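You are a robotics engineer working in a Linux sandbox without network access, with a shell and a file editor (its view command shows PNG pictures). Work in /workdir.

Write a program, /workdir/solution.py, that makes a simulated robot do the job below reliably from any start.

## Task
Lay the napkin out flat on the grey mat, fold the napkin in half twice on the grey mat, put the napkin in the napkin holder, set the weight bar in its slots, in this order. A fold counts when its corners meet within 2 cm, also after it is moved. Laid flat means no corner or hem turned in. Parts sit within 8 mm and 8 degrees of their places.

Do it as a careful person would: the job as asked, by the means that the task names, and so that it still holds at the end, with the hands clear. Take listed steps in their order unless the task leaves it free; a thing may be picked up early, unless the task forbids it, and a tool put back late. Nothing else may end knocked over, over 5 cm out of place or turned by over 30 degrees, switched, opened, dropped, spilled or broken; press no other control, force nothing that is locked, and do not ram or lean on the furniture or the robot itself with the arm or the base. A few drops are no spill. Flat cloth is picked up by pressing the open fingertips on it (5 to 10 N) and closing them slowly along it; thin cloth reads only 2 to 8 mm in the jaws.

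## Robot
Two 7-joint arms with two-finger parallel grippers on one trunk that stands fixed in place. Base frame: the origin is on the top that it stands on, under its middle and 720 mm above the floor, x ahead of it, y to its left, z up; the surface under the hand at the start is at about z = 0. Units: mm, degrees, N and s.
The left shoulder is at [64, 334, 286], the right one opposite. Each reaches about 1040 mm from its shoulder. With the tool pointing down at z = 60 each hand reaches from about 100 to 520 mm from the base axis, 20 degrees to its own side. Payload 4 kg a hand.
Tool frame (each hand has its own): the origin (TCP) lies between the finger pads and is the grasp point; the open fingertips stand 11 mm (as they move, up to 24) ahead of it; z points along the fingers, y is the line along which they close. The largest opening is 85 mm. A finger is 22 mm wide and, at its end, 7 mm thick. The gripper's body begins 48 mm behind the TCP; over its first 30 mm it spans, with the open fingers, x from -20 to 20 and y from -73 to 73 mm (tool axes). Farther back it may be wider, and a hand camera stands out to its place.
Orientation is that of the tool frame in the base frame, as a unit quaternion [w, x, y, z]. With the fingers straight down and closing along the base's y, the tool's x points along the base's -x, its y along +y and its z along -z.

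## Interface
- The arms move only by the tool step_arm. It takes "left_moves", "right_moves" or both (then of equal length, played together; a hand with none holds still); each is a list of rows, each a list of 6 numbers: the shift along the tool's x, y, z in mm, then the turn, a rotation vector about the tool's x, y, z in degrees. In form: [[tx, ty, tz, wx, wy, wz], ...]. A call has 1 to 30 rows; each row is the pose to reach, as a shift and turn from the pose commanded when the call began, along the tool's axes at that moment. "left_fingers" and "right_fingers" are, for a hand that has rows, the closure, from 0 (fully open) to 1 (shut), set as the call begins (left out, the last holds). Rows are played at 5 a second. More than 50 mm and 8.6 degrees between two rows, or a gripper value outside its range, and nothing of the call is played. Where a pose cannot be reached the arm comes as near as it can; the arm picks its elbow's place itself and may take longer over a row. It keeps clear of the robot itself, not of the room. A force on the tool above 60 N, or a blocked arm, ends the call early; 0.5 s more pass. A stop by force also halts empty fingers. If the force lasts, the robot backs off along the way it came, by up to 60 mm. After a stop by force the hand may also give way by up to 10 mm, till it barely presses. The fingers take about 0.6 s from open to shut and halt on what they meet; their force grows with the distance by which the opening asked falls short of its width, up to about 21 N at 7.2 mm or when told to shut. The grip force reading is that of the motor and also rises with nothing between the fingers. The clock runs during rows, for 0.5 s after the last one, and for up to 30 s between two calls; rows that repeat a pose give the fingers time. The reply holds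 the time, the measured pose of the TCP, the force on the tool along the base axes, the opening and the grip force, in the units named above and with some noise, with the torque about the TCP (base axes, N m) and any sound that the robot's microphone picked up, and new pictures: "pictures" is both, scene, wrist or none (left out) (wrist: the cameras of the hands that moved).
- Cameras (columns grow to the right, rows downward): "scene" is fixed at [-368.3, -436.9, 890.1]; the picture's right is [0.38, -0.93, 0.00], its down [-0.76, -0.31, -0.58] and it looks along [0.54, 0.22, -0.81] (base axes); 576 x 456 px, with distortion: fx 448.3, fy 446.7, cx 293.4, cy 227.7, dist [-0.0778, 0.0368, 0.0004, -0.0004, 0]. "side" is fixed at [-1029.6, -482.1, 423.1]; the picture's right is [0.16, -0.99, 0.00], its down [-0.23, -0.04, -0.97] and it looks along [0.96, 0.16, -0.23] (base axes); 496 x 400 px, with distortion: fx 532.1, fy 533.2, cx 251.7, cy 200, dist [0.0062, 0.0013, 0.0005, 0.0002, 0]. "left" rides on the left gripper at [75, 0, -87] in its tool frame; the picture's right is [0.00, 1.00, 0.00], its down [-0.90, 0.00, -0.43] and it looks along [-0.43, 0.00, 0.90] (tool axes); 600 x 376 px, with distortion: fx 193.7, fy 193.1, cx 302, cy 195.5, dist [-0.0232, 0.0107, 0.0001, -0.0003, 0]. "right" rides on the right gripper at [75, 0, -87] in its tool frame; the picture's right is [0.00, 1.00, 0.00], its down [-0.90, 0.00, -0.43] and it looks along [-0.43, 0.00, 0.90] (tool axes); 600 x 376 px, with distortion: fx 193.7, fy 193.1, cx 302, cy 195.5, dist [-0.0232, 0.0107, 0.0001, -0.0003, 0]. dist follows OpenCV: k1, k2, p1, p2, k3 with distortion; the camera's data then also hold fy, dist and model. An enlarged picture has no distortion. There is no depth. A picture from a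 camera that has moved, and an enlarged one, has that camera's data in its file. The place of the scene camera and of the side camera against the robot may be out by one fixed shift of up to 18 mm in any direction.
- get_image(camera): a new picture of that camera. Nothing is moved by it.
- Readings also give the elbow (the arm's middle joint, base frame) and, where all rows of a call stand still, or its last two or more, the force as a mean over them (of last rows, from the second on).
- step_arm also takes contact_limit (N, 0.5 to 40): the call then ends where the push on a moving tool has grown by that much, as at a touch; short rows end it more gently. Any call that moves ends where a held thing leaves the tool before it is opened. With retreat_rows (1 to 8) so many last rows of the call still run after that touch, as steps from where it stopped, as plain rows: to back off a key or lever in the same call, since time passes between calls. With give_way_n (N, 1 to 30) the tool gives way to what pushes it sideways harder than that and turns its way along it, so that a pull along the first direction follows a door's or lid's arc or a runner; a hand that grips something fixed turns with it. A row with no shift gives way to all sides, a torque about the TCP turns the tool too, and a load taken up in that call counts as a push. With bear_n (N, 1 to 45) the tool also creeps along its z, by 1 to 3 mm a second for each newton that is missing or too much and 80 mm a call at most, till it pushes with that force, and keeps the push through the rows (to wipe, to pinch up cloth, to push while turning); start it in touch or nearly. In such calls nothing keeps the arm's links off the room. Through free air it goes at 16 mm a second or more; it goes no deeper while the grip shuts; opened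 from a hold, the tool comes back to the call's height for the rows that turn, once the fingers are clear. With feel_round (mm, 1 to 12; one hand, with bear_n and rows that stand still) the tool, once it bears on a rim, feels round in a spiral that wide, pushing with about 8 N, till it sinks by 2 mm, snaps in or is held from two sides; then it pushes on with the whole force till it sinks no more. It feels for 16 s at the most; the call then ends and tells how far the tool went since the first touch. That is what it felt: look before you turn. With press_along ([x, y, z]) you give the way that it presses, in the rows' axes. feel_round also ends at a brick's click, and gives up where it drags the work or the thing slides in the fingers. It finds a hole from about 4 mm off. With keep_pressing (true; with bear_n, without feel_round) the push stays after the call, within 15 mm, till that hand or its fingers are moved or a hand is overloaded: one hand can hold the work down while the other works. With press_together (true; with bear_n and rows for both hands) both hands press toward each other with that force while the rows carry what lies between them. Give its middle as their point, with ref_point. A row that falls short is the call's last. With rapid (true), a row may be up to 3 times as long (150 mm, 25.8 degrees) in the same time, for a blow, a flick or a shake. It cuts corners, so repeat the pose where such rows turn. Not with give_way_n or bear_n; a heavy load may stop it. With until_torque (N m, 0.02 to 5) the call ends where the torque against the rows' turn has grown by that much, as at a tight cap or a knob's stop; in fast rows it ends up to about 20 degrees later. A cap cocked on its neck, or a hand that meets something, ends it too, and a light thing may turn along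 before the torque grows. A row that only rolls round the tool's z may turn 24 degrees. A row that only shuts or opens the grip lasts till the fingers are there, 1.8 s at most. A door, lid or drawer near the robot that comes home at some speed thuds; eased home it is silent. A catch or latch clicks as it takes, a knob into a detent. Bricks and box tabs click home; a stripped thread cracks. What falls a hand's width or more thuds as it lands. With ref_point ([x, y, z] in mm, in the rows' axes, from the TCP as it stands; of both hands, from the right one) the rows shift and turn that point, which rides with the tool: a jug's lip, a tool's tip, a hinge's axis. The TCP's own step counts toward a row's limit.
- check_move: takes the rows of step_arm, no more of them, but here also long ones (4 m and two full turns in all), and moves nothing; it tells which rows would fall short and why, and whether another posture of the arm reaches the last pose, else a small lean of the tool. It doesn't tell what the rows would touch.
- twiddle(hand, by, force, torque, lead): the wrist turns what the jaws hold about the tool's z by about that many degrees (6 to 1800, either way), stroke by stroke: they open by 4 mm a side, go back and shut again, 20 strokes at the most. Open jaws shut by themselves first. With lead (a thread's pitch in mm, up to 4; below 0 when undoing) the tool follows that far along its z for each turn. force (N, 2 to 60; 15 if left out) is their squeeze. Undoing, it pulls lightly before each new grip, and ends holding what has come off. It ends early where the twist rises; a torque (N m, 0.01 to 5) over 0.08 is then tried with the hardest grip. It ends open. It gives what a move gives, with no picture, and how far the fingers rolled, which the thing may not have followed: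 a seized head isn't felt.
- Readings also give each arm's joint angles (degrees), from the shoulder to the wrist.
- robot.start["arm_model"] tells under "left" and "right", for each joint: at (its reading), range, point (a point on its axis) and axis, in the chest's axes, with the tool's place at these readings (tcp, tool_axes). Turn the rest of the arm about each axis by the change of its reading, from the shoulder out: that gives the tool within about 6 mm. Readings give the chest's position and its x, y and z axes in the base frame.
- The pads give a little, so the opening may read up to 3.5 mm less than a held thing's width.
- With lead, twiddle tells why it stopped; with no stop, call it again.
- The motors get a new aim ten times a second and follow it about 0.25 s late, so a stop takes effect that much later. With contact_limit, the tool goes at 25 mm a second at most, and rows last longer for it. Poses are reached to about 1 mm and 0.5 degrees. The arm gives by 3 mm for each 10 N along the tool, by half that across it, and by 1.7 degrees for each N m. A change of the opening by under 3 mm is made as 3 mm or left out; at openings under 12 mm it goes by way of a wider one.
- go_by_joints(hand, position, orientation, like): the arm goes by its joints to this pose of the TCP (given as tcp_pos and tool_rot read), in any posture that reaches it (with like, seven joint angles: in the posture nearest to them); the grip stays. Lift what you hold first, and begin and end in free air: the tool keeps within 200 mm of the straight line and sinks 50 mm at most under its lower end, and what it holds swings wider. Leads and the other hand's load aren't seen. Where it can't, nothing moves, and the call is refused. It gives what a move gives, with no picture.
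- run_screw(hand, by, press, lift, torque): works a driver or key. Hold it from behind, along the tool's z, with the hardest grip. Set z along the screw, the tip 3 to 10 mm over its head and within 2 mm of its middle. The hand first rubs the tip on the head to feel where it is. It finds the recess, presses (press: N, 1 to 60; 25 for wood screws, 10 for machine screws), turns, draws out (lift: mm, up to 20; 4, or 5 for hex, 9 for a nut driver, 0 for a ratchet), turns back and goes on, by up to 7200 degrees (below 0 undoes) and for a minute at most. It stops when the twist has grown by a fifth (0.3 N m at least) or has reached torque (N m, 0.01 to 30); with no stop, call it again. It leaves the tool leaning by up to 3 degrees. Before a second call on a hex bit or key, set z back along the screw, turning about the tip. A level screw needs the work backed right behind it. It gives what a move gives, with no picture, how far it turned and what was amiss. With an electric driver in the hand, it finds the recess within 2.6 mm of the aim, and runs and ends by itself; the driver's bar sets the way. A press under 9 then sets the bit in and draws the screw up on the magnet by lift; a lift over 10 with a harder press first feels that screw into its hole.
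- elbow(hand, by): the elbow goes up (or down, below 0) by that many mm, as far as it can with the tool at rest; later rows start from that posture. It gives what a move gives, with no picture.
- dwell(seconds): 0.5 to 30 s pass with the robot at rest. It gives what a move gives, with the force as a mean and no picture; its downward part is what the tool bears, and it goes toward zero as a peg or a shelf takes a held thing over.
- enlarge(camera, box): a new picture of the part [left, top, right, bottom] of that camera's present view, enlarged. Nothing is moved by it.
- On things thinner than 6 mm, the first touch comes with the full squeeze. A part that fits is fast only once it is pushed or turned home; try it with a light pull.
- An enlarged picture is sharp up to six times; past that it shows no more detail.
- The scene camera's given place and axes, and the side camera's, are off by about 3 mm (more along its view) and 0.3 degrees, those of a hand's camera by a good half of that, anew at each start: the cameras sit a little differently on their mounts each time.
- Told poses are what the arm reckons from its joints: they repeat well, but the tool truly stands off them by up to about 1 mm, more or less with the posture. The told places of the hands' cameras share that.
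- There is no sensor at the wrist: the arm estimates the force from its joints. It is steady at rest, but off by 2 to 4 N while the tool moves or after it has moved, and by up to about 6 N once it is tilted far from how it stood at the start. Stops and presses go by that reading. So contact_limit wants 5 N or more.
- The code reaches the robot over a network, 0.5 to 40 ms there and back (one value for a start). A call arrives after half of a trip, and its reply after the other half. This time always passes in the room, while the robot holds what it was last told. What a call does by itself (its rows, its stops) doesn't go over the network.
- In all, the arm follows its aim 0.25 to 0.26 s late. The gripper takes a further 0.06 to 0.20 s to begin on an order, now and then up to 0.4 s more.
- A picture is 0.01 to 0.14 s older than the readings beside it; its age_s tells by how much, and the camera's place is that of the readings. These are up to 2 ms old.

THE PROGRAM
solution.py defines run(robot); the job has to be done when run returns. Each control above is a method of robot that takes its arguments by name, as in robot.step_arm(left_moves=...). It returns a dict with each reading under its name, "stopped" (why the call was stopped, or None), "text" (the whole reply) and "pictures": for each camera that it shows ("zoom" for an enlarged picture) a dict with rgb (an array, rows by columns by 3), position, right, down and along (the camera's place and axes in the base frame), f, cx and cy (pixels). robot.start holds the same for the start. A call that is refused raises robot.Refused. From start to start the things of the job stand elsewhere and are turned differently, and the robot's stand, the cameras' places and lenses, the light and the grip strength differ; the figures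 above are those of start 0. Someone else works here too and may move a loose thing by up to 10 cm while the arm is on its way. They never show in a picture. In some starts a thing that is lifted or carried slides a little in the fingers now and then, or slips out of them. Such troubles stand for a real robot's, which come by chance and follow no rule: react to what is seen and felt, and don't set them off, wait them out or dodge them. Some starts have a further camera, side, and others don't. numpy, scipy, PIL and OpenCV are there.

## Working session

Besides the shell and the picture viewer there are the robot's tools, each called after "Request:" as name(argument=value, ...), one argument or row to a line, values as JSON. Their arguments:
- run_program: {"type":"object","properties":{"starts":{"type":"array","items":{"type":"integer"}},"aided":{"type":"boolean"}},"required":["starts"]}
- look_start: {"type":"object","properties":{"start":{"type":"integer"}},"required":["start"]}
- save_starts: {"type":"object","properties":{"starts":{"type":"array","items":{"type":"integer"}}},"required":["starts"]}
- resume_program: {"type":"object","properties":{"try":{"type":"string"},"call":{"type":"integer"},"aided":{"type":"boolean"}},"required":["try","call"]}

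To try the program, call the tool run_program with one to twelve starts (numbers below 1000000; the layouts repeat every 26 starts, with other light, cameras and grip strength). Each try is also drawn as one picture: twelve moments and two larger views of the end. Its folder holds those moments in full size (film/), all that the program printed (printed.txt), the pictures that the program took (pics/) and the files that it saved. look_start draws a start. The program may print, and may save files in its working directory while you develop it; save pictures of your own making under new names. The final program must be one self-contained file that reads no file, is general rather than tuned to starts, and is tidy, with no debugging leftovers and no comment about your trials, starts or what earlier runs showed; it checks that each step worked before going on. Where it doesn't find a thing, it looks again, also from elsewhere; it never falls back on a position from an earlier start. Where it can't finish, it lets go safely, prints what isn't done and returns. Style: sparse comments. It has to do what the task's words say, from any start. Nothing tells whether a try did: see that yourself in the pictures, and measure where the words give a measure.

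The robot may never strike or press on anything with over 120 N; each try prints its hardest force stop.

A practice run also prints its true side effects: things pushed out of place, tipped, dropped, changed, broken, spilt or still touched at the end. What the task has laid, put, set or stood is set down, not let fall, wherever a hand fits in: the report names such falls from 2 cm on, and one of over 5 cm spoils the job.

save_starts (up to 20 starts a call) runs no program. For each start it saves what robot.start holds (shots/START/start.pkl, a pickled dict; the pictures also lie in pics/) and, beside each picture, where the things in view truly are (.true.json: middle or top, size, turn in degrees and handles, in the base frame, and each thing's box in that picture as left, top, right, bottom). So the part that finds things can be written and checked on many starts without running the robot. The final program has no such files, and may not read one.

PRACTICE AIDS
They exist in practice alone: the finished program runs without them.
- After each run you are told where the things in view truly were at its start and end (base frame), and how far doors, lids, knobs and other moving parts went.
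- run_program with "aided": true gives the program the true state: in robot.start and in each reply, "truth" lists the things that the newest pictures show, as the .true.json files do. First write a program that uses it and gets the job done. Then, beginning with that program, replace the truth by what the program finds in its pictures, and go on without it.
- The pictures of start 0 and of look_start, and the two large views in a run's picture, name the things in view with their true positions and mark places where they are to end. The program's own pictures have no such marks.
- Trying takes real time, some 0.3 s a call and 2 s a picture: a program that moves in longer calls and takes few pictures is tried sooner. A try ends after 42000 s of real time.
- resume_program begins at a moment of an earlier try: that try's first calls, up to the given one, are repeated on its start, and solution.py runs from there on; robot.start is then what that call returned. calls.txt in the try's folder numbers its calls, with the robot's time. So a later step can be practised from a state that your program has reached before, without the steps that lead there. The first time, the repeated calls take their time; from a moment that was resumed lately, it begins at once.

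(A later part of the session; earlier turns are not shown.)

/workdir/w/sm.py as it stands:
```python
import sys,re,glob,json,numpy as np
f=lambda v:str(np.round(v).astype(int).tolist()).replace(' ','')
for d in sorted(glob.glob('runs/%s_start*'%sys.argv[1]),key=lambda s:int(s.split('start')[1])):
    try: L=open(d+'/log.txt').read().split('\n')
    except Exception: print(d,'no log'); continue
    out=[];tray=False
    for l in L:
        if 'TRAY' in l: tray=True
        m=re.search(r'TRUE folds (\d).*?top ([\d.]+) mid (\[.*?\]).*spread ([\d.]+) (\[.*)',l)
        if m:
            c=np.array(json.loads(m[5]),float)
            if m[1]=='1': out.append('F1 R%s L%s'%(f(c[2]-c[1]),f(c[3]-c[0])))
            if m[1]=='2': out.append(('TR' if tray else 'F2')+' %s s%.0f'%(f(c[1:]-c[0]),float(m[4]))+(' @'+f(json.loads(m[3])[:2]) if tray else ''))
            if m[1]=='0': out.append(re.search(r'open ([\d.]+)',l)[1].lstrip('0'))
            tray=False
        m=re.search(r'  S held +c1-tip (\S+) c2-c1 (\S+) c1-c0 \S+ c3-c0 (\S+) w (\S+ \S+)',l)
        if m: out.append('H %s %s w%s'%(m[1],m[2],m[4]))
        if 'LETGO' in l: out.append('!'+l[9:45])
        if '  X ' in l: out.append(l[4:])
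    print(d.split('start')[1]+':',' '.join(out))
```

```bash
cd /workdir && cat src/d_job.py
```

```text
class Job:
    def __init__(self, robot):
        self.robot = robot
        self.hands = Hands(robot)
        self.cloth = self.plan = self.mat = self.holder = self.bar = None
        self.stripes = {}
        self.folds = 0
        self.parked = self.stowed = self.tidied = self.done = False
        self.from_far = self.drawn = False

    # Looking

    def look(self, place, R=slanted(), **options):
        self.hands.move({'right': [camera_pose(place, R)]}, pictures='wrist', **options)
        return self.hands.now['pictures']['right']

    def survey(self):
        """Takes both hands out of the way and looks down on the napkin."""
        hands = self.hands
        hands.move({hand: [(at(hands.tip(hand), max(hands.tip(hand)[2], 130)), hands.pose(hand)[1])] for hand in HANDS}, opening=OPENING)
        if np.linalg.norm(hands.tip('left') - hands.tip('right')) < 260:
            hands.shift({'right': (50, -200, 60)})
        hands.swing('right', ((420, -520, 250), tool(90)), [-28, 20, 0, 90, 0, 70, -70])
        hands.swing('left', camera_pose((380, -60, 520), tool(90, 270, 12)), [40, 15, 0, 70, 0, 90, 50])
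        picture = self.robot.enlarge(camera='left', box=[110, 0, 490, 238])['pictures']['zoom']
        if self.mat is None:
            self.mat = locate(picture, solid, MAT, 0, (60, -330), (320, -30), range(-6, 7, 2))[1]
        self.plan = Plan(picture, (-40, -440), (720, 240), 2.0)
        self.cloth = Cloth(self.plan, largest(self.plan.cloth()))
        return self.cloth

    def find_holder(self):
        low, high = (-20, -760), (330, -420)
        for place in ((170, -570, 400), (120, -640, 450), (240, -520, 450)):
            score, centre, yaw = locate(self.look(place, opening=0), solid, HOLDER, RIM, low, high, range(-20, 21, 2))
            if score > 0.3:
                self.holder = locate(self.look(at(centre, 300)), solid, HOLDER, RIM, centre - 12, centre + 12, [yaw])[1:]
                return
        raise Failed('the napkin holder was not found')

    # Laying flat

    def draw_out(self):
        """Drags the far side away from the robot, which brings the near hem within reach and straightens it."""
        cloth, ends = self.cloth, {}
        for hand, side in zip(HANDS, (1, -1)):
            end = cloth.outline[np.argmax(cloth.outline @ (0.6 * cloth.far + 0.8 * side * left_of(cloth.far)))]
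            ends[hand] = cloth.inside(end, 20)
        half = min(np.linalg.norm(ends['left'] - ends['right']) + 40, SIDE - 50) / 2
        goals = {hand: ((620, -30 + side * half), tool(0)) for hand, side in zip(HANDS, (1, -1))}
        if ends['left'][1] - ends['right'][1] < 175:
            del ends['left'], goals['left']
        self.hands.drag({hand: (p, reachable(hand, p, 0, free=True)) for hand, p in ends.items()}, goals)

    def plough(self, edge, goals, openings):
        """Takes two corners: one finger pins the cloth while the other pushes the hem up into a ridge."""
        hands = self.hands
        hands.pinch(goals, openings)
        span = np.linalg.norm(hands.tip('left') - hands.tip('right'))
        hands.carry({hand: [(hands.tip(hand) + at(-10 * edge.out, 40), tool(edge.yaws[hand]))] for hand in HANDS}, pace=20)
        return span

    def take_corners(self, edge, guesses):
        hands, goals, ahead = self.hands, {}, 3 - BITE / 2
        hands.hover(edge.goals(guesses, ahead), BITE + 6)
        for hand, guess in guesses.items():
            corner, *hems = hands.corner(hand, guess, edge.out + edge.sides[hand])
            across, along = sorted(hems, key=lambda hem: abs(hem @ edge.out))
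            turn = np.clip(heading((-across @ edge.sides[hand], across @ edge.out)), -15, 15)
            turn *= np.sign(left_of(edge.out) @ edge.sides[hand])
            out = direction(heading(edge.out) + turn)
            goals[hand] = (corner + ahead * out + INSET * direction(heading(-edge.sides[hand]) + turn),
                           tool(edge.yaws[hand] + turn, heading(-out), 2))
        return self.plough(edge, goals, BITE + 6) + 2 * INSET

    def outer_corner(self, hand, edge, guess, level=1.5):
        """The corner of all layers together."""
        plan, outward = self.hands.plan(hand, guess, level), unit(edge.out + edge.sides[hand])
        points = plan.xy[plan.cloth() & (np.linalg.norm(plan.xy - guess, axis=-1) < 60)]
        if len(points) < 200:
            raise Unclear('a corner of the napkin is not where it was expected')
        return points[points @ outward > (points @ outward).max() - 1.5].mean(0) + 2 * outward

    def pinch_fold(self, hand, guess, inward, yaw, level):
        """Takes a fold from above, one finger outside it."""
        hands, bite, opening = self.hands, 22, 31
        plan = hands.plan(hand, guess, level)
        grip = plan.edge(plan.cloth(), guess + 15 * inward, -inward) + (bite - opening / 2) * inward
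        hands.move({hand: [(at(grip, 35), tool(yaw))]}, opening=opening)
        hands.pinch({hand: (grip, tool(yaw, heading(inward), 3))}, opening)
        return grip

    def take_short_hem(self, edge):
        """Gets both ends of the strip's right hem between the pads. The hands raise it for one another."""
        hands, onward, far = self.hands, -edge.out, edge.sides['right']
        _, crease, corner, _ = self.cloth.square
        yaw = heading(onward)
        R = tool(yaw + 90, yaw, 47)

        def ramp(p, z, opening):
            return at(p, z + 6) + opening / 2 * R[:, 1] * np.sign(R[2, 1]), R
        hands.move({'left': [((330, -100, 120), tool(90))], 'right': [((420, -400, 150), tool(135))]}, opening=70)
        hands.move({'left': [(at(crease + 70 * onward + 6 * far, HOVER), tool(yaw))],
                    'right': [ramp(crease + 75 * far - 70 * onward, 30, 64)]}, pictures='wrist', opening=64)
        grip = self.pinch_fold('left', crease + 50 * onward, far, yaw, 5.0)
        start = grip + 30 * far + ((crease - grip) @ onward + DEPTH) * onward
        hands.carry({'left': [(at(grip, 30), tool(yaw)), (at(grip + 3 * far, 50), tool(yaw, yaw + 180, 18))]}, pace=15)
        hands.move({'right': [ramp(start - 52 * onward, 3, 64)]}, pace=25)
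        hands.move({'right': [ramp(start - 7 * onward, 3, 64)]}, pace=15)
        hands.move({'right': [ramp(start + 27 * far, 2, 44)], 'left': [(at(grip, 28), tool(yaw, yaw + 180, 10))]},
                   opening={'left': 0, 'right': 44}, pace=15)
        middle = start + 27 * far
        hands.move({'right': [ramp(middle, 3, 24)], 'left': [(at(grip - 4 * far, 12), tool(yaw))]}, opening={'left': 0, 'right': 24})
        hands.move({'right': [ramp(middle, 3, 0)]}, opening=0)
        hands.stay(['left'], 1, opening=40)
        hands.check_grip(['right'])

        post = middle - 49 * far + 32 * onward
        upright = tool(yaw - 90, yaw - 90, 8)
        hands.move({'left': [(at(grip, 70), tool(yaw)), (at(post + 40 * onward - 18 * far, 125), upright)]}, opening=64)
        hands.carry({'right': [(at(middle + 35 * onward, 60), tool(yaw + 90, yaw + 108, 22))]}, pace=20)
        hands.move({'left': [(at(post + 14 * onward - 28 * far, 92), upright), (at(post, 73), upright)]}, pace=25)
        self.note('around')
        hands.stay(['left'], 1, opening=0)
        hands.check_grip(['left'])
        self.note('taken')
        hands.carry({'left': [(at(post - 30 * onward - 10 * far, 18), tool(yaw - 90, yaw, 12))], 'right': [ramp(middle, 6, 0)]}, pace=15)
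        hands.move({'right': [ramp(middle, 3, 14)]}, opening=14, pictures='wrist')
        end = edge.place('right', self.outer_corner('right', edge, corner, 3.0), -DEPTH, GRIP - 5)
        hands.move({'right': [ramp(end, 2, 14)]}, pace=12)
        hands.move({'right': [ramp(end, 3, 0)]}, opening=0)
        self.note('held')
        hands.check_grip(HANDS)

    def note(self, tag):
        pass

    def pinch_side(self, far):
        """Takes the uppermost layer at both ends of a side, whatever its shape. Gives the hands' yaws."""
        hands, yaws = self.hands, {'left': 270, 'right': 90}
        places = {hand: self.cloth.inside(p, 26) for hand, p in self.cloth.ends(far).items()}
        goals = {hand: (p, reachable(hand, p, yaws[hand])) for hand, p in places.items()}
        hands.move({'left': [((450, 120, 200), tool(180))]})
        hands.hover(goals, 40)
        hands.pinch(goals, 40)
        return yaws

    def shake_out(self):
        """Hangs the napkin by one side and lays it down again. What hung lowest are true corners, to be taken next."""
        hands, cloth, far = self.hands, self.cloth, self.from_far
        yaws, span = dict.fromkeys(HANDS, 90), SIDE + 2 - 2 * INSET
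        self.from_far = not far
        if not far and cloth.lengths[0] > 250 and abs(cloth.far[1]) < 0.4:
            out = -unit(left_of(cloth.square[1] - cloth.square[0]))
            with suppress(Unclear):
                self.take_corners(Edge(out, -left_of(out), dict.fromkeys(HANDS, heading(-out) + 90)), dict(zip(HANDS, cloth.square[:2])))
        if not hands.holds('left'):
            yaws = self.pinch_side(far)
        edge = Edge(direction(0), direction(90), yaws)

        def route(span, *stations):
            hem = {hand: np.array([0, -45 if far else -90]) + side * (span / 2 + INSET) for hand, side in edge.sides.items()}
            return edge.route(hem, *stations)
        start = (hands.tip('left')[0] + hands.tip('right')[0]) / 2
        held = np.clip(np.linalg.norm(hands.tip('left') - hands.tip('right')), 120, span)
        hands.carry(route(held, (max(start - 60, 330), 190, 0), (270, 400, 15)) if far else
                    route(held, (min(start + 80, 560), 170, 0), (570, 400, -15)), pace=35)
        span = hands.stretch(span)
        hands.carry(route(span, (285, 330, 12), (350, 305, 0), (475, 160, -10), (590, 55, -18), (645, 39, -18)) if far else
                    route(span, (555, 330, -12), (490, 305, 0), (365, 160, 15), (240, 50, 27), (182, 39, 27)), pace=30)
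        hands.stay(HANDS, 1, opening=50)
        hands.shift({hand: (-30 if far else 30, 0, 60) for hand in HANDS})

    def lay_flat(self):
        ends = self.cloth.ends(self.from_far)
        if min(p[0] for p in ends.values()) < (290 if self.from_far else 230) and not self.drawn:
            self.drawn = True
            self.draw_out()
        else:
            self.drawn = False
            self.shake_out()

    def slide_home(self):
        """Draws the open napkin onto the mat, as near to the robot's feet as it fits."""
        cloth = self.cloth
        far, near_right = direction(-3), np.array([36.0, -277.0])
        targets = {'left': near_right + SIDE * left_of(far), 'right': near_right}
        tools = {'left': tool(0, 180, 25), 'right': tool(0, 222, 34)}
        starts, ends = {}, {}
        for hand, corner, side in (('left', 0, -1), ('right', 1, 1)):
            starts[hand] = cloth.square[corner] + 32 * cloth.far + 32 * side * left_of(cloth.far), tools[hand]
            ends[hand] = targets[hand] + 32 * far + 32 * side * left_of(far), tools[hand]
        self.hands.drag(starts, ends, pace=15)

    # Folding

    def skew(self):
        """Stretches one diagonal, so that the first fold falls with its upper layer a little to the left."""
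        hands, corners = self.hands, self.cloth.square
        excess = np.linalg.norm(corners[0] - corners[2]) - np.linalg.norm(corners[1] - corners[3])
        way = unit(corners[3] - corners[1])
        post, start = corners[1] + 22 * way, corners[3] - 22 * way
        pin = post, reachable('right', post, 0, free=True)
        hands.drag({'left': (start, tool(45)), 'right': pin},
                   {'left': (start + np.clip(20 + 0.64 * excess, 0, 30) * way, tool(45)), 'right': pin}, pace=4)

    def first_fold(self):
        """Hangs the napkin by its far corners, lays the near half down turned over and the far half on top of it."""
        hands, cloth = self.hands, self.cloth
        self.from_far = True
        for hand, corner, inward in (('left', 3, -left_of(cloth.far)), ('right', 2, left_of(cloth.far))):
            hem = self.plan.edge(self.plan.cloth(), cloth.square[corner] + 30 * (inward - cloth.far), -inward)
            self.stripes[hand] = self.plan.first_stripe(hem, inward)
        span = self.take_corners(Edge(cloth.far, left_of(cloth.far), dict.fromkeys(HANDS, heading(cloth.far) + 90)),
                                 {'left': cloth.square[3], 'right': cloth.square[2]})
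        half = np.clip(span + 3, SIDE, SIDE + 5) / 2
        edge = Edge(direction(0), direction(90), dict.fromkeys(HANDS, 90))
        hem = np.array([self.mat[0] + MAT[0][1] - 12, -107])
        corners = {hand: hem + side * half for hand, side in edge.sides.items()}
        hands.carry(edge.route(corners, (-8, 170, 0), (-8, 300, 0), (27, 372, 0)), pace=35)
        hands.carry(edge.route(corners, (2, 337, 0), (-58, 312, 0), (-148, 232, 12), (-238, 140, 24)), pace=28)
        hands.carry(edge.route(corners, (-178, 150, 12), (-118, 110, 0)), pace=28, pictures='wrist')
        for station, options in (((-78, 62, 0), {'pictures': 'wrist'}), (({'left': -41, 'right': -27}, 39, 0), {})):
            for hand in HANDS:
                with suppress(Failed):
                    corners[hand] = hands.corner(hand, corners[hand], edge.out + edge.sides[hand], 5.0)[0]
            middle = (corners['left'][1] + corners['right'][1]) / 2 + STAGGER
            aims = {hand: np.array([p[0], middle]) + half * edge.sides[hand] for hand, p in corners.items()}
            hands.carry(edge.route(aims, station), pace=22, **options)
        hands.stay(HANDS, 1, opening=50)
        hands.move({hand: [(at(p, 50), R)] for hand, (p, R) in edge.goals(aims, -22, 10).items()})
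        hands.stay(HANDS, 1, opening=0)
        hands.press(edge.goals(aims, -22, 10), 0, 6.0, 2.0)
        hands.rise(HANDS)
        hands.hover(edge.goals(corners, -15, {'left': -5, 'right': 65}), OPENING, 110)
        self.check_first_fold(edge, corners)
        self.folds = 1

    def upper_corner(self, plan, corner, along, across, side):
        """Where the top layer's corner is, by the stripes; None where they do not tell."""
        return self.stripes.get(side) and plan.top_corner(corner, along, across, self.stripes[side])

    def check_first_fold(self, edge, corners):
        for hand, corner in corners.items():
            upper = self.upper_corner(self.hands.plan(hand, corner, 3.0), corner, -edge.out, -edge.sides[hand], hand)
            if upper is not None:
                ahead, aside = upper - corner
                if np.hypot(ahead, aside) > 18 or aside < -8 or (hand == 'right' and ahead < 2):
                    raise Failed('the corners of the first fold do not meet')

    def second_fold(self):
        """Turns the right half of the strip over onto the left half, keeping it taut so that the fold forms in the middle."""
        hands = self.hands
        near_left, near_right, far_right, far_left = self.cloth.square
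        onward = unit(far_left + near_left - far_right - near_right)
        yaw = heading(onward)
        yaws = {'left': yaw - 90, 'right': yaw + 90}
        self.take_short_hem(Edge(-onward, left_of(onward), yaws))
        edge, reach = Edge(onward, left_of(onward), yaws), SIDE / 2 - HELD
        apart = -(hands.tip('left') - hands.tip('right'))[:2] @ edge.sides['right']

        def route(hinge, *stations):
            """A station is the angle through which the half has turned, and how far the left and the right hand lean."""
            hinges = {'left': hinge + apart * edge.sides['left'], 'right': hinge}
            return {hand: [(at(hinges[hand] - reach * direction(angle)[0] * onward, reach * direction(angle)[1]), tool(yaws[hand], yaw + 180, leans[i]))
                           for angle, *leans in stations] for i, hand in enumerate(HANDS)}
        hinge = hands.tip('right')[:2] + reach * onward
        hands.carry(route(hinge, (15, -12, -40), (35, -10, -25), (60, 0, -10), (85, 0, 0)), pace=28)
        hands.raise_elbows()
        hands.carry(route(hinge, (100, 5, 5)), pace=28, pictures='wrist')
        self.note('over')
        corner = self.outer_corner('right', edge, far_left - 12 * onward)
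        hinge = edge.place('right', corner, -SIDE / 2 - 8, GRIP + 5)
        landing = route(hinge, (130, 10, 20), (150, 10, 25), (165, 10, 30), (176, 10, 30))
        landing['left'][-1] = route(hinge, (171, 10, 30))['left'][0]
        hands.carry(landing, pace=22)
        self.note('placed')
        hands.shift({'left': (0, 0, 0), 'right': (0, 0, 7)}, opening={'left': 56, 'right': 24})
        hands.move({'right': [(at(edge.place('right', corner, ahead, GRIP + 5), z), tool(yaw + 90, yaw + 180, lean))
                              for ahead, z, lean in ((4, 17, 20), (9, 80, 0))]}, pace=15)
        hands.move({'right': [((470, -200, 170), tool(135))]})
        self.folds = 2
        self.note('released')

    # Putting away

    def put_away(self):
        """Takes the napkin by the middle of its last fold and trails it over the holder's rim."""
        hands, cloth, bite, opening = self.hands, self.cloth, 22, 31
        self.find_holder()
        centre, yaw = self.holder
        inward = left_of(cloth.far)
        R = tool(heading(inward) + 90)
        hands.move({'right': [((380, -400, 200), tool(90))]})
        hands.hover({'right': (cloth.centre - 80 * inward, R)}, opening, 110)
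        plan = Plan(hands.now['pictures']['right'], cloth.centre - 170, cloth.centre + 170, 10.0, 1.0)
        grip = plan.edge(largest(plan.cloth()), cloth.centre, -inward, 10) + (bite - opening / 2) * inward
        hands.pinch({'right': (grip, tool(heading(inward) + 90, heading(inward), 3))}, opening)
        hands.carry({'right': [(at(grip - 10 * inward, 50), R), (at(grip - 70 * inward, 90), R)]}, pace=25)

        onward, tail = -direction(yaw), grip + 50 * inward

        def trail(*stations):
            """The hand turns as the napkin does that trails behind it."""
            nonlocal tail
            route = []
            for x, y, z in stations:
                p, last = centre - x * onward - y * left_of(onward), (route[-1][0] if route else hands.tip('right'))[:2]
                for q in np.linspace(last, p, 20):
                    tail = q + 110 * unit(tail - q)
                route.append((at(p, z), reachable('right', p, heading(tail - p) + 90)))
            return {'right': route}
        hands.carry(trail((260, 330, 90), (320, 200, 90), (345, 100, 90), (330, 18, 90), (280, -24, 90), (200, -26, 90)), pace=35, pictures='wrist')
        self.note('trail')
        hands.carry(trail((110, -17, 90), (30, -6, 80), (-30, -1, 52), (-66, 0, 33)), pace=28, pictures='wrist')
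        plan = hands.plan('right', centre - 70 * onward, 8.0)
        hem = plan.edge(largest(plan.cloth()), centre - 20 * left_of(onward), -onward, 10)
        hands.carry(trail((-66 - np.clip((centre - hem) @ onward - SIDE / 4, 0, 28), 0, 27)), pace=15)
        hands.stay(['right'], 1, opening=44)
        self.stowed = True
        hands.rise(['right'], 110)

    def napkin_in_holder(self):
        centre, _ = self.holder
        picture = self.look(at(centre + [115, -20], 300), opening=0)
        self.plan = Plan(picture, centre - 170, centre + 170, 12.0, 1.0)
        return Cloth(self.plan, largest(self.plan.cloth()))

    def tidy(self):
        """Evens the napkin's corners again where carrying has drawn the top layer back."""
        for _ in range(4):
            cloth = self.napkin_in_holder()
            corner, far, inward = cloth.square[2], cloth.far, left_of(cloth.far)
            upper = self.upper_corner(self.plan, corner - 12 * far, inward, -far, 'right')
            if upper is None or (corner - upper) @ far < 8:
                break
            start = upper - 45 * far + 12 * inward
            R = reachable('right', start, heading(far) + 90)
            self.hands.drag({'right': (start, R)}, {'right': (start + ((corner - upper) @ far - 2) * far, R)}, 5, 4.5, 8.0)
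        self.tidied = True

    # The weight bar

    def find_bar(self):
        """Its middle and heading, on the table or else on the napkin in the holder."""
        for place in ((430, -470, 400), (430, -330, 420), (330, -560, 450)):
            score, centre, along = locate(self.look(place, slanted(90), opening=0), slender(self.mat), BAR, 10, (200, -770), (705, -300), range(0, 180, 2))
            if score > 0.12:
                return centre, along, 0.0
            if self.stowed and self.knob(90) is not None:
                return self.knob(90), self.holder[1] + 90, RIM
        raise Failed('the weight bar was not found')

    def knob(self, reach):
        """Where the bar's knob is seen over the holder, or None."""
        centre, _ = self.holder
        score, seen, _ = locate(self.look(at(centre, 300), opening=0), Plan.wood, KNOB, RIM + 32, centre - reach, centre + reach, [0])
        return seen if score > 0.3 else None

    def sight_bar(self, centre, yaw, z, reach):
        picture = self.hands.now['pictures']['right']
        score, centre, yaw = locate(picture, slender(self.mat), BAR, z, centre - reach, centre + reach, yaw + np.arange(-10, 11, 2))
        if score < 0.12:
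            raise Failed('the weight bar is not where it was expected')
        return centre, yaw

    def take_bar(self):
        """Grips the knob, closing along the bar. Gives the bar's place, the hand's yaw and the height of the bar's foot."""
        hands = self.hands
        centre, along, level = self.find_bar()
        yaw = wrap(along - 90, 110 if centre[0] > 500 else -25)
        if level == 0:
            hands.move({'right': [on_knob(centre + 20 * direction(yaw), yaw, 65)]}, opening=50, pictures='wrist')
            centre, along = self.sight_bar(centre, yaw + 90, 10, 40)
            yaw = along - 90
        hands.move({'right': [on_knob(centre, yaw, 2 * level + 30)]}, opening=50)
        if not hands.move({'right': [on_knob(centre, yaw, 0)]}, pace=8, contact_limit=7.0):
            hands.shift({'right': (0, 0, 4)})
        hands.stay(['right'], 1, opening=0)
        self.check_bar()
        return centre, yaw, level

    def check_bar(self):
        if not 17 < self.hands.width('right') < 28:
            raise Failed('the weight bar is not in the fingers')

    def carry_bar(self, *stations, **options):
        self.hands.carry({'right': [on_knob(*station) for station in stations]}, **options)
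        self.check_bar()

    def park_bar(self):
        """Moves the bar to where neither the leaning hand nor the trailing napkin meets it."""
        hands = self.hands
        centre, yaw, _ = self.take_bar()
        turning = np.array([480.0, PARK[1]])
        self.carry_bar((centre, yaw, 8), (turning, (yaw + 180) / 2, 8), (turning, 180, 8), (PARK, 180, 8), pace=30)
        hands.move({'right': [on_knob(PARK, 180, -1)]}, pace=5, contact_limit=7.0)
        hands.stay(['right'], 1, opening=50)
        self.parked = True
        hands.move({'right': [on_knob(PARK, 180, 110)]})

    def set_bar(self):
        hands = self.hands
        self.find_holder()
        centre, yaw, level = self.take_bar()
        slots, aim = self.holder
        turning, stage, height = slots + [350, 0], slots + [210, 0], POSTS + 6 if level else 8
        turn = [(turning, (yaw + aim) / 2, height)] if abs(yaw - aim) > 45 else []
        self.carry_bar((centre, yaw, height), *turn, (stage, aim, height), (stage, aim, 14), pace=30, pictures='wrist')
        seen, along = self.sight_bar(stage, aim + 90, 24, 12)
        across = direction(aim)
        slots, aim = slots + (stage - seen) @ across * across, 2 * aim + 90 - along
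        self.carry_bar((slots + 150 * across, aim, RIM + 12), (slots + 60 * across, aim, POSTS + 6), (slots, aim, POSTS + 6), pace=25)
        for dx, dy in ((0, 0), (0, 3), (0, -3), (3, 0), (-3, 0), (0, 6), (0, -6), (0, 0)):
            place = slots + dx * across + dy * left_of(across)
            self.carry_bar((place, aim, POSTS + 6))
            hands.move({'right': [on_knob(place, aim, RIM - 6)]}, pace=5, contact_limit=7.0)
            seated = hands.tip('right')[2] < on_knob(place, aim, RIM + 5)[0][2]
            if seated:
                break
            hands.shift({'right': (0, 0, on_knob(place, aim, POSTS + 6)[0][2] - hands.tip('right')[2])})
        else:
            hands.move({'right': [on_knob(place, aim, RIM)]}, pace=5, contact_limit=7.0)
        self.check_bar()
        hands.stay(['right'], 1, opening=50)
        hands.move({'right': [on_knob(place, aim, 110)]})
        self.done = seated and self.knob(6) is not None

    # The order of things

    def spread(self, hand):
        """Lays out at length what hangs from one hand."""
        hands = self.hands
        other, side = ('right', 1) if hand == 'left' else ('left', -1)
        hands.stay([other], 1, opening=40)
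        hands.move({other: [((450, -90 - 300 * side, 300), hands.pose(other)[1])]})
        R = hands.pose(hand)[1]
        hands.move({hand: [((340, -60 + 60 * side, max(hands.tip(hand)[2], 140)), R), ((470, -40 + 90 * side, 130), R), ((620, -30 + 140 * side, 45), R)]}, pace=30)
        self.from_far = True

    def let_go(self):
        """Sets down what is still held and takes the hands up."""
        hands = self.hands
        holding = [hand for hand in HANDS if hands.holds(hand)]
        if len(holding) == 1 and self.folds == 0 and hands.tip(holding[0])[2] > 90 and hands.width(holding[0]) < 10:
            self.spread(holding[0])
        if holding:
            hands.rise(holding, 30, contact_limit=8.0)
            hands.stay(holding, 1, opening=50)
        hands.move({hand: [(at(hands.tip(hand), max(hands.tip(hand)[2], 110)), hands.pose(hand)[1])] for hand in HANDS})

    def next_step(self):
        if self.stowed:
            return self.set_bar() if self.tidied else self.tidy()
        cloth = self.survey()
        if not self.parked:
            self.park_bar()
        elif self.folds == 2 and cloth.measures(SIDE / 2, SIDE / 2, 25, 0.85):
            self.put_away()
        elif self.folds == 1 and cloth.measures(SIDE, SIDE / 2, 24, 0.88):
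            self.second_fold()
        elif not cloth.flat():
            self.folds = 0
            self.lay_flat()
        elif cloth.centre[0] > 280:
            self.skew()
            self.survey()
            self.slide_home()
        else:
            self.first_fold()


def run(robot):
    job = Job(robot)
    troubles = 0
    for _ in range(30):
        try:
            job.next_step()
        except (Failed, robot.Refused) as trouble:
            print(trouble)
            troubles += 1
            try:
                job.let_go()
            except (Failed, robot.Refused):
                pass
        if job.done or troubles > 5:
            return
```

```bash
cd /workdir && cat w/dev.py && cat s.sh && cat callat.sh && ls
```

```text
import sys, time, pickle
T0 = time.time(); LOG = open('log.txt', 'w'); NPIC = [0]
def log(*a): print(*a, file=LOG, flush=True)
def nap(r):
    for t in r.get('truth') or []:
        if t['name'] == 'napkin': return dict(t, own_corners=[t['own_corners'][i] for i in ORDER])
ORDER = [0, 1, 2, 3]
def brief(r, tag=''):
    s = '%-16s t%.1f r%.0f ' % (tag, r['time'], time.time() - T0)
    for h in HANDS:
        w, x, y, z = r[h + '_tool_rot']; R = Rotation.from_quat([x, y, z, w]).as_matrix()
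        s += '%s%s F%s w%.1f ' % (h[0], np.round(np.array(r[h + '_tcp_pos']) + 24 * R[:, 2]).astype(int).tolist(), np.round(r[h + '_wrist_force']).astype(int).tolist(), r[h + '_grip_width'])
    s = s.replace(', ', ',')
    if ELB: s += 'E%s%s ' % tuple(str(np.round(r[h + '_elbow']).astype(int).tolist()).replace(' ', '') for h in HANDS)
    t = nap(r)
    if t: s += '| %s %s %s' % (str(np.array(t['own_corners']).astype(int).tolist()).replace(' ', ''), t['lies_open'], t['top_z'])
    if r.get('stopped'): s += ' STOP ' + r['stopped'][14:110]
    log(s)
_step = Arms.step
def step(self, rows, opening=None, **o):
    f = sys._getframe(1)
    while f.f_code.co_name in ('move', 'stay', 'shift', 'step', 'glide', 'carry'): f = f.f_back
    try: ok = _step(self, rows, opening, **o)
    finally: brief(self.now, '%s:%d' % (f.f_code.co_name[:11], len(next(iter(rows.values())))))
    if 'short' in self.now['text'] and not self.now['stopped']: log('    TEXT', [l for l in self.now['text'].split('\n') if 'short' in l][0][:200])
    if opening in (24, 32, 40) and f.f_code.co_name == 'pinch': JAM[0] += 1
    if f.f_code.co_name == 'pinch' and PT: log('    TEXT', self.now['text'].replace('\n', ' | ')[:PT])
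    return ok
JAM = [0]; NSTEP = [0]
PT = 0; ELB = False
Arms.step = step
def save(name, rgb):
    NPIC[0] += 1
    cv2.imwrite('s%02d_%s.png' % (NPIC[0], name), np.ascontiguousarray(np.clip(rgb, 0, 255).astype(np.uint8)[..., ::-1]))
def draw(P, c=None, marks=()):
    im = np.clip(P.rgb, 0, 255).astype(np.uint8).copy()
    px = lambda p: tuple(int(round(v)) for v in ((np.array(p[:2]) - P.low) / P.cell)[::-1])
    if c is not None:
        for p in c.outline: im[px(p)[::-1]] = (0, 255, 0)
        for i, p in enumerate(c.corners): cv2.circle(im, px(p), 3 + i, (0, 0, 255), 1)
    for p in marks: cv2.drawMarker(im, px(p), (255, 255, 0), 0, 8)
    return im[::-1, ::-1]
_survey = Job.survey
def survey(self, *a, **k):
    c = _survey(self, *a, **k)
    if c is not None:
        log('   SEEN area %.3f' % (c.area / SIDE ** 2), 'flat' if c.flat() else 'no', 'dep %.1f' % min(c.depth(p) for p in c.square), 'corners', c.corners.round().astype(int).tolist(), 'len', c.lengths.round().tolist(), 'square', c.square.round().astype(int).tolist())
    verdict(self)
    save('survey', draw(self.plan, c))
    return c
Job.survey = survey
_CAMS = {}
def snap(job, name, cam, P=None, half=None):
    r = job.robot
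    if P is None: return save(name, r.get_image(camera=cam)['pictures'][cam]['rgb'])
    if cam in HANDS or cam not in _CAMS:
        try: _CAMS[cam] = r.get_image(camera=cam)['pictures'][cam]
        except Exception: return
    c = _CAMS[cam]
    u, v = project(c, np.array(P, float)); s = half * c['f'] / np.linalg.norm(np.array(P) - c['position'])
    H, W = c['rgb'].shape[:2]; k = H / W
    save(name, r.enlarge(camera=cam, box=[int(max(0, u - s)), int(max(0, v - s * k)), int(min(W, u + s)), int(min(H, v + s * k))])['pictures']['zoom']['rgb'])
_corner = Plan.corner
def corner(self, mask, guess, outward, *a, **k):
    r = _corner(self, mask, guess, outward, *a, **k)
    log('   CORNER', np.round(guess), None if r is None else (r[0].round(1).tolist(), round(heading(r[1])), round(heading(r[2]))))
    im = draw(self, None, [] if r is None else [r[0]]).copy(); e = (mask & ~(cv2.erode(mask.astype(np.uint8), disc(1)) > 0))[::-1, ::-1]; im[e] = (0, 255, 0)
    c = (np.array(im.shape[:2]) - (np.array(guess) - self.low) / self.cell).astype(int); h = int(90 / self.cell)
    save('corner', im[max(0, c[0] - h):c[0] + h, max(0, c[1] - h):c[1] + h])
    return r
Plan.corner = corner
_locate = locate
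def locate(picture, feature, boxes, z, low, high, yaws):
    r = _locate(picture, feature, boxes, z, low, high, yaws)
    name = [k for k in ('MAT', 'HOLDER', 'BAR', 'KNOB') if globals()[k] is boxes][0]
    log('   LOCATE %s z%.0f score %.2f %s %.2f' % (name, z, r[0], r[1].round(1), r[2]))
    if name != 'MAT' and PICS_LOCATE:
        s = 40 if name in ('BAR_END', 'KNOB') else 170
        P = Plan(picture, r[1] - s, r[1] + s, z, s / 170)
        u = direction(r[2])
        save(name, draw(P, None, [r[1] + (o + i * a) * u + j * b * left_of(u) for o, a, b in boxes for i in (1, -1) for j in (1, -1)]))
    return r
PICS_LOCATE = False
_nih = Job.napkin_in_holder
def nih(self):
    c = _nih(self); t = nap(self.hands.now)
    log('   TRAY middle', c.middle().round(1), 'turn %.1f' % heading(c.far), 'len', c.lengths.round().tolist(), 'truth', t and t['centre'])
    verdict(self); save('tray', draw(self.plan, c)); return c
Job.napkin_in_holder = nih
def variant():
    n = int(open('/workdir/w/variant.txt').read()); open('/workdir/w/variant.txt', 'w').write(str(n + 1)); log('VARIANT', n); return n
def tips(job, name, hand='right'):
    save(name, job.robot.enlarge(camera=hand, box=[252, 190, 352, 253])['pictures']['zoom']['rgb'])
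_fs = Plan.first_stripe
def fs_(self, p, way):
    r = _fs(self, p, way); log('   STRIPE from', np.round(p), r and round(r, 1)); return r
Plan.first_stripe = fs_
_edge = Plan.edge
def edge_(self, mask, p, way, half=6.0):
    r = _edge(self, mask, p, way, half); log('   EDGE', np.round(p), round(heading(way)), r.round(1)); return r
Plan.edge = edge_
def C(h): return np.array(nap(h.now)['own_corners'])[:, :2].astype(float)

def verdict(job):
    t = nap(job.hands.now)
    if not t: return
    c = np.array(t['own_corners'], float); d = lambda i, j: np.linalg.norm(c[i] - c[j])
    log('   TRUE folds', job.folds, 'open', t['lies_open'], 'top', t['top_z'], 'mid', t['centre'], 'd03 %.0f d12 %.0f' % (d(0, 3), d(1, 2)), 'spread %.1f' % max(d(i, j) for i, j in combinations(range(4), 2)), str(c.astype(int).tolist()).replace(' ', ''))
_lg = Job.let_go
def lg_(self):
    log('   LETGO', sys.exc_info()[1]); snap(self, 'letgo', 'scene'); return _lg(self)
Job.let_go = lg_
def shear(h):
    c = C(h); d = lambda i, j: np.linalg.norm(c[i] - c[j])
    log('   SHEAR %.1f' % ((d(0, 2) - d(1, 3)) / 2 ** .5), 'sides', [round(d(i, (i + 1) % 4)) for i in range(4)])

def zoom(job, hand, P, half):
    c = job.hands.now['pictures'][hand]
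    uv = project(c, [at(np.array(P[:2]) + [i * half, j * half], 2) for i in (1, -1) for j in (1, -1)])
    lo, hi = np.clip(uv.min(0), 0, [600, 376]).astype(int), np.clip(uv.max(0), 0, [600, 376]).astype(int)
    return job.robot.enlarge(camera=hand, box=[*map(int, lo), *map(int, hi)])['pictures']['zoom']
def check_hems(self, edge, corners):
    self.hands.hover(edge.goals(corners, -15, {'left': 5, 'right': 50}), OPENING, 110)
    for h in HANDS:
        p = corners[h] - 15 * edge.out - 35 * edge.sides[h]
        save(h, draw(Plan(zoom(self, h, p, 60), p - 55, p + 55, 2.5, 0.35)))
    log('   HEMS', {h: corners[h].round(1).tolist() for h in HANDS}, C(self.hands).tolist())
_skew = Job.skew
def skew_(self):
    shear(self.hands); _skew(self); shear(self.hands)
Job.skew = skew_
def rel(h, tag=''):
    t = nap(h.now); c = np.array(t['own_corners'], float)
    log('   REL', tag, c[0].astype(int).tolist(), str((c[1:] - c[0]).astype(int).tolist()).replace(' ', ''), 'top', t['top_z'], 'spread %.1f' % max(np.linalg.norm(c[i] - c[j]) for i, j in combinations(range(4), 2)), 'mid', t['centre'])

_swing = Arms.swing
def swing_(self, hand, pose, like):
    try: _swing(self, hand, pose, like)
    finally: log('swing', hand, self.now[hand + '_joint angles'], self.now['time'])
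Arms.swing = swing_
_srv = Job.survey
def verdict(job, _v=verdict):
    if not nap(job.hands.now) and job.robot.start.get('truth'): job.hands.stay(['left'], pictures='wrist')
    _v(job)

def note(self, tag):
    h = self.hands; h.stay(HANDS, pictures='wrist'); t = nap(h.now)
    if t:
        c = np.array(t['own_corners'], float); f = lambda v: str(np.round(v).astype(int).tolist()).replace(' ', '')
        log('  S %-8s' % tag, 'c1-tip', f(c[1] - h.tip('right')), 'c2-c1', f(c[2] - c[1]), 'c1-c0', f(c[1] - c[0]), 'c3-c0', f(c[3] - c[0]), 'c1-left', f(c[1] - h.tip('left')), 'w', h.width('left'), h.width('right'))
    save('tips', self.robot.enlarge(camera='right', box=[152, 120, 452, 308])['pictures']['zoom']['rgb'] if tag not in ('over', 'placed') else h.now['pictures']['right']['rgb'][40:340, 60:540])
Job.note = note

_ff = Job.first_fold
def ff_(self):
    self.hands.stay(['left'], pictures='wrist') if self.robot.start.get('truth') and not nap(self.hands.now) else 0
    if nap(self.hands.now):
        c = C(self.hands); ORDER[:] = [ORDER[np.argmin(np.linalg.norm(c - p, axis=1))] for p in self.cloth.square]
        log('   ORDER', ORDER); shear(self.hands)
    _ff(self)
Job.first_fold = ff_
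def check_hems(self, edge, corners): pass
def note(self, tag):
    if tag not in NOTES or not self.robot.start.get('truth'): return
    h = self.hands; h.stay(HANDS, pictures='wrist'); t = nap(h.now)
    if t:
        c = np.array(t['own_corners'], float); f = lambda v: str(np.round(v).astype(int).tolist()).replace(' ', '')
        log('  S %-8s' % tag, 'c1-tip', f(c[1] - h.tip('right')), 'c2-c1', f(c[2] - c[1]), 'c1-c0', f(c[1] - c[0]), 'c3-c0', f(c[3] - c[0]), 'w', h.width('left'), h.width('right'), 'c0', f(c[0]))
    for hand in NOTE_HANDS: save(tag + hand[0], h.now['pictures'][hand]['rgb'][70:340, 120:480])
    if tag in ZOOM: save(tag + 'z', self.robot.enlarge(camera='left', box=[222, 160, 382, 280])['pictures']['zoom']['rgb'])
ZOOM = ()
NOTE_HANDS = ('left',)
NOTES = ('held', 'around')
Job.note = note

_oc = Job.outer_corner
def oc_(self, hand, edge, guess, level=1.5):
    r = _oc(self, hand, edge, guess, level); P = self.hands.plan(hand, guess, level); t = nap(self.hands.now)
    c = [p for p in t['own_corners'] if np.linalg.norm(np.array(p[:2]) - r) < 50] if t else []
    log('  S corner seen', r.round(1), 'true', str(np.array(c).astype(int).tolist()).replace(' ', ''))
    m = P.cloth(); im = draw(P, None, [r]).copy(); im[(m & ~(cv2.erode(m.astype(np.uint8), disc(1)) > 0))[::-1, ::-1]] = (0, 255, 0)
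    im[~P.clear[::-1, ::-1]] //= 2
    for p in c: cv2.circle(im, tuple(int(v) for v in (np.array(im.shape[:2]) - 1 - (np.array(p[:2]) - P.low) / P.cell)[::-1]), 2, (0, 0, 255), -1)
    save('oc', im[50:-50, 50:-50])
    return r
Job.outer_corner = oc_

_uc = Job.upper_corner
def uc_(self, plan, corner, along, across, side):
    r = _uc(self, plan, corner, along, across, side); t = nap(self.hands.now)
    i = 1 if self.folds == 2 else (3 if side == 'left' else 2)
    c = np.array(t['own_corners'][i][:2]) if t else np.zeros(2)
    log('  U f%d %s' % (self.folds + self.stowed, side[0]), 'est-guess', None if r is None else (r - corner).round().astype(int).tolist(), 'err', None if r is None else (r - c).round().astype(int).tolist(), 'stripe', self.stripes.get(side))
    im = draw(plan, None, [] if r is None else [r]).copy(); px = lambda p: (np.array(im.shape[:2]) - 1 - (np.array(p[:2]) - plan.low) / plan.cell).astype(int)
    cv2.circle(im, tuple(int(v) for v in px(c)[::-1]), 2, (0, 0, 255), -1)
    k = px(corner + 22 * (along + across)); h = int(55 / plan.cell)
    save('up', im[max(0, k[0] - h):k[0] + h, max(0, k[1] - h):k[1] + h])
    return r
Job.upper_corner = uc_
_sb = Job.set_bar
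def sb_(self):
    _sb(self); self.hands.stay(['right'], pictures='wrist')
    for t in self.hands.now.get('truth') or []:
        if t['name'] == 'weight bar': log('  X BAR', self.done, str(t['centre']).replace(' ', ''), t['yaw'], t['tilt'])
        if t['name'] == 'napkin holder' and 'centre' in t: log('  X hold', str((np.array(t['centre'][:2]) - self.holder[0]).round(1).tolist()).replace(' ', ''))
Job.set_bar = sb_

_so = Job.shake_out
def so_(self):
    log('  X', 'far' if self.from_far else 'near'); _so(self)
Job.shake_out = so_
_do = Job.draw_out
def do_(self):
    log('  X draw'); _do(self)
Job.draw_out = do_
_note = Job.note
def note(self, tag):
    if tag != 'trail': return _note(self, tag)
    t = nap(self.hands.now); P = self.hands.plan('right', self.hands.tip('right')[:2] + [80, 0], 5.0, 130); m = largest(P.cloth())
    log('  X trail', t and str((np.array(t['centre'][:2]) - self.holder[0]).round().astype(int).tolist()).replace(' ', '')); save('trail', draw(P))
Job.note = note

_pinch = Hands.pinch
def pinch(self, goals, opening):
    self.press(goals, opening); pre = {h: (np.degrees(np.arcsin(self.pose(h)[1][2, 1])), np.degrees(np.arcsin(goals[h][1][2, 1])), self.force(h)[2]) for h in goals}
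    self.stay(goals, 1, bear_n=8.0, opening=0)
    for h in goals: log('  P', sys._getframe(1).f_code.co_name, sys._getframe(2).f_code.co_name if sys._getframe(1).f_code.co_name != 'plough' else sys._getframe(3).f_code.co_name, h, '%.2f %.2f %.1f' % pre[h], self.width(h))
    self.settle(goals)
Hands.pinch = pinch
python3 /workdir/w/sm.py $1 | sed 's/ near/ n/g; s/ far/ f/g; s/ draw/ d/g; s/the fingers are empty/empty/g' | cut -c1-${2:-420}
# usage: callat.sh RUN REGEX : call number of the last step before the first log line that matches
cd /workdir; t=$(awk -v r="$2" '$0 ~ r {print t; exit} / t[0-9]+\.[0-9] r/ {match($0,/ t[0-9]+\.[0-9]/); t=substr($0,RSTART+2,RLENGTH-2)}' runs/$1/log.txt); grep " $t s" runs/$1/calls.txt | head -1
__pycache__
brief.sh
callat.sh
lg.sh
mk.sh
pics
runs
s.sh
sh1.sh
sh2.sh
shots
show.sh
solution.py
src
st.sh
start0
sum.sh
w
```

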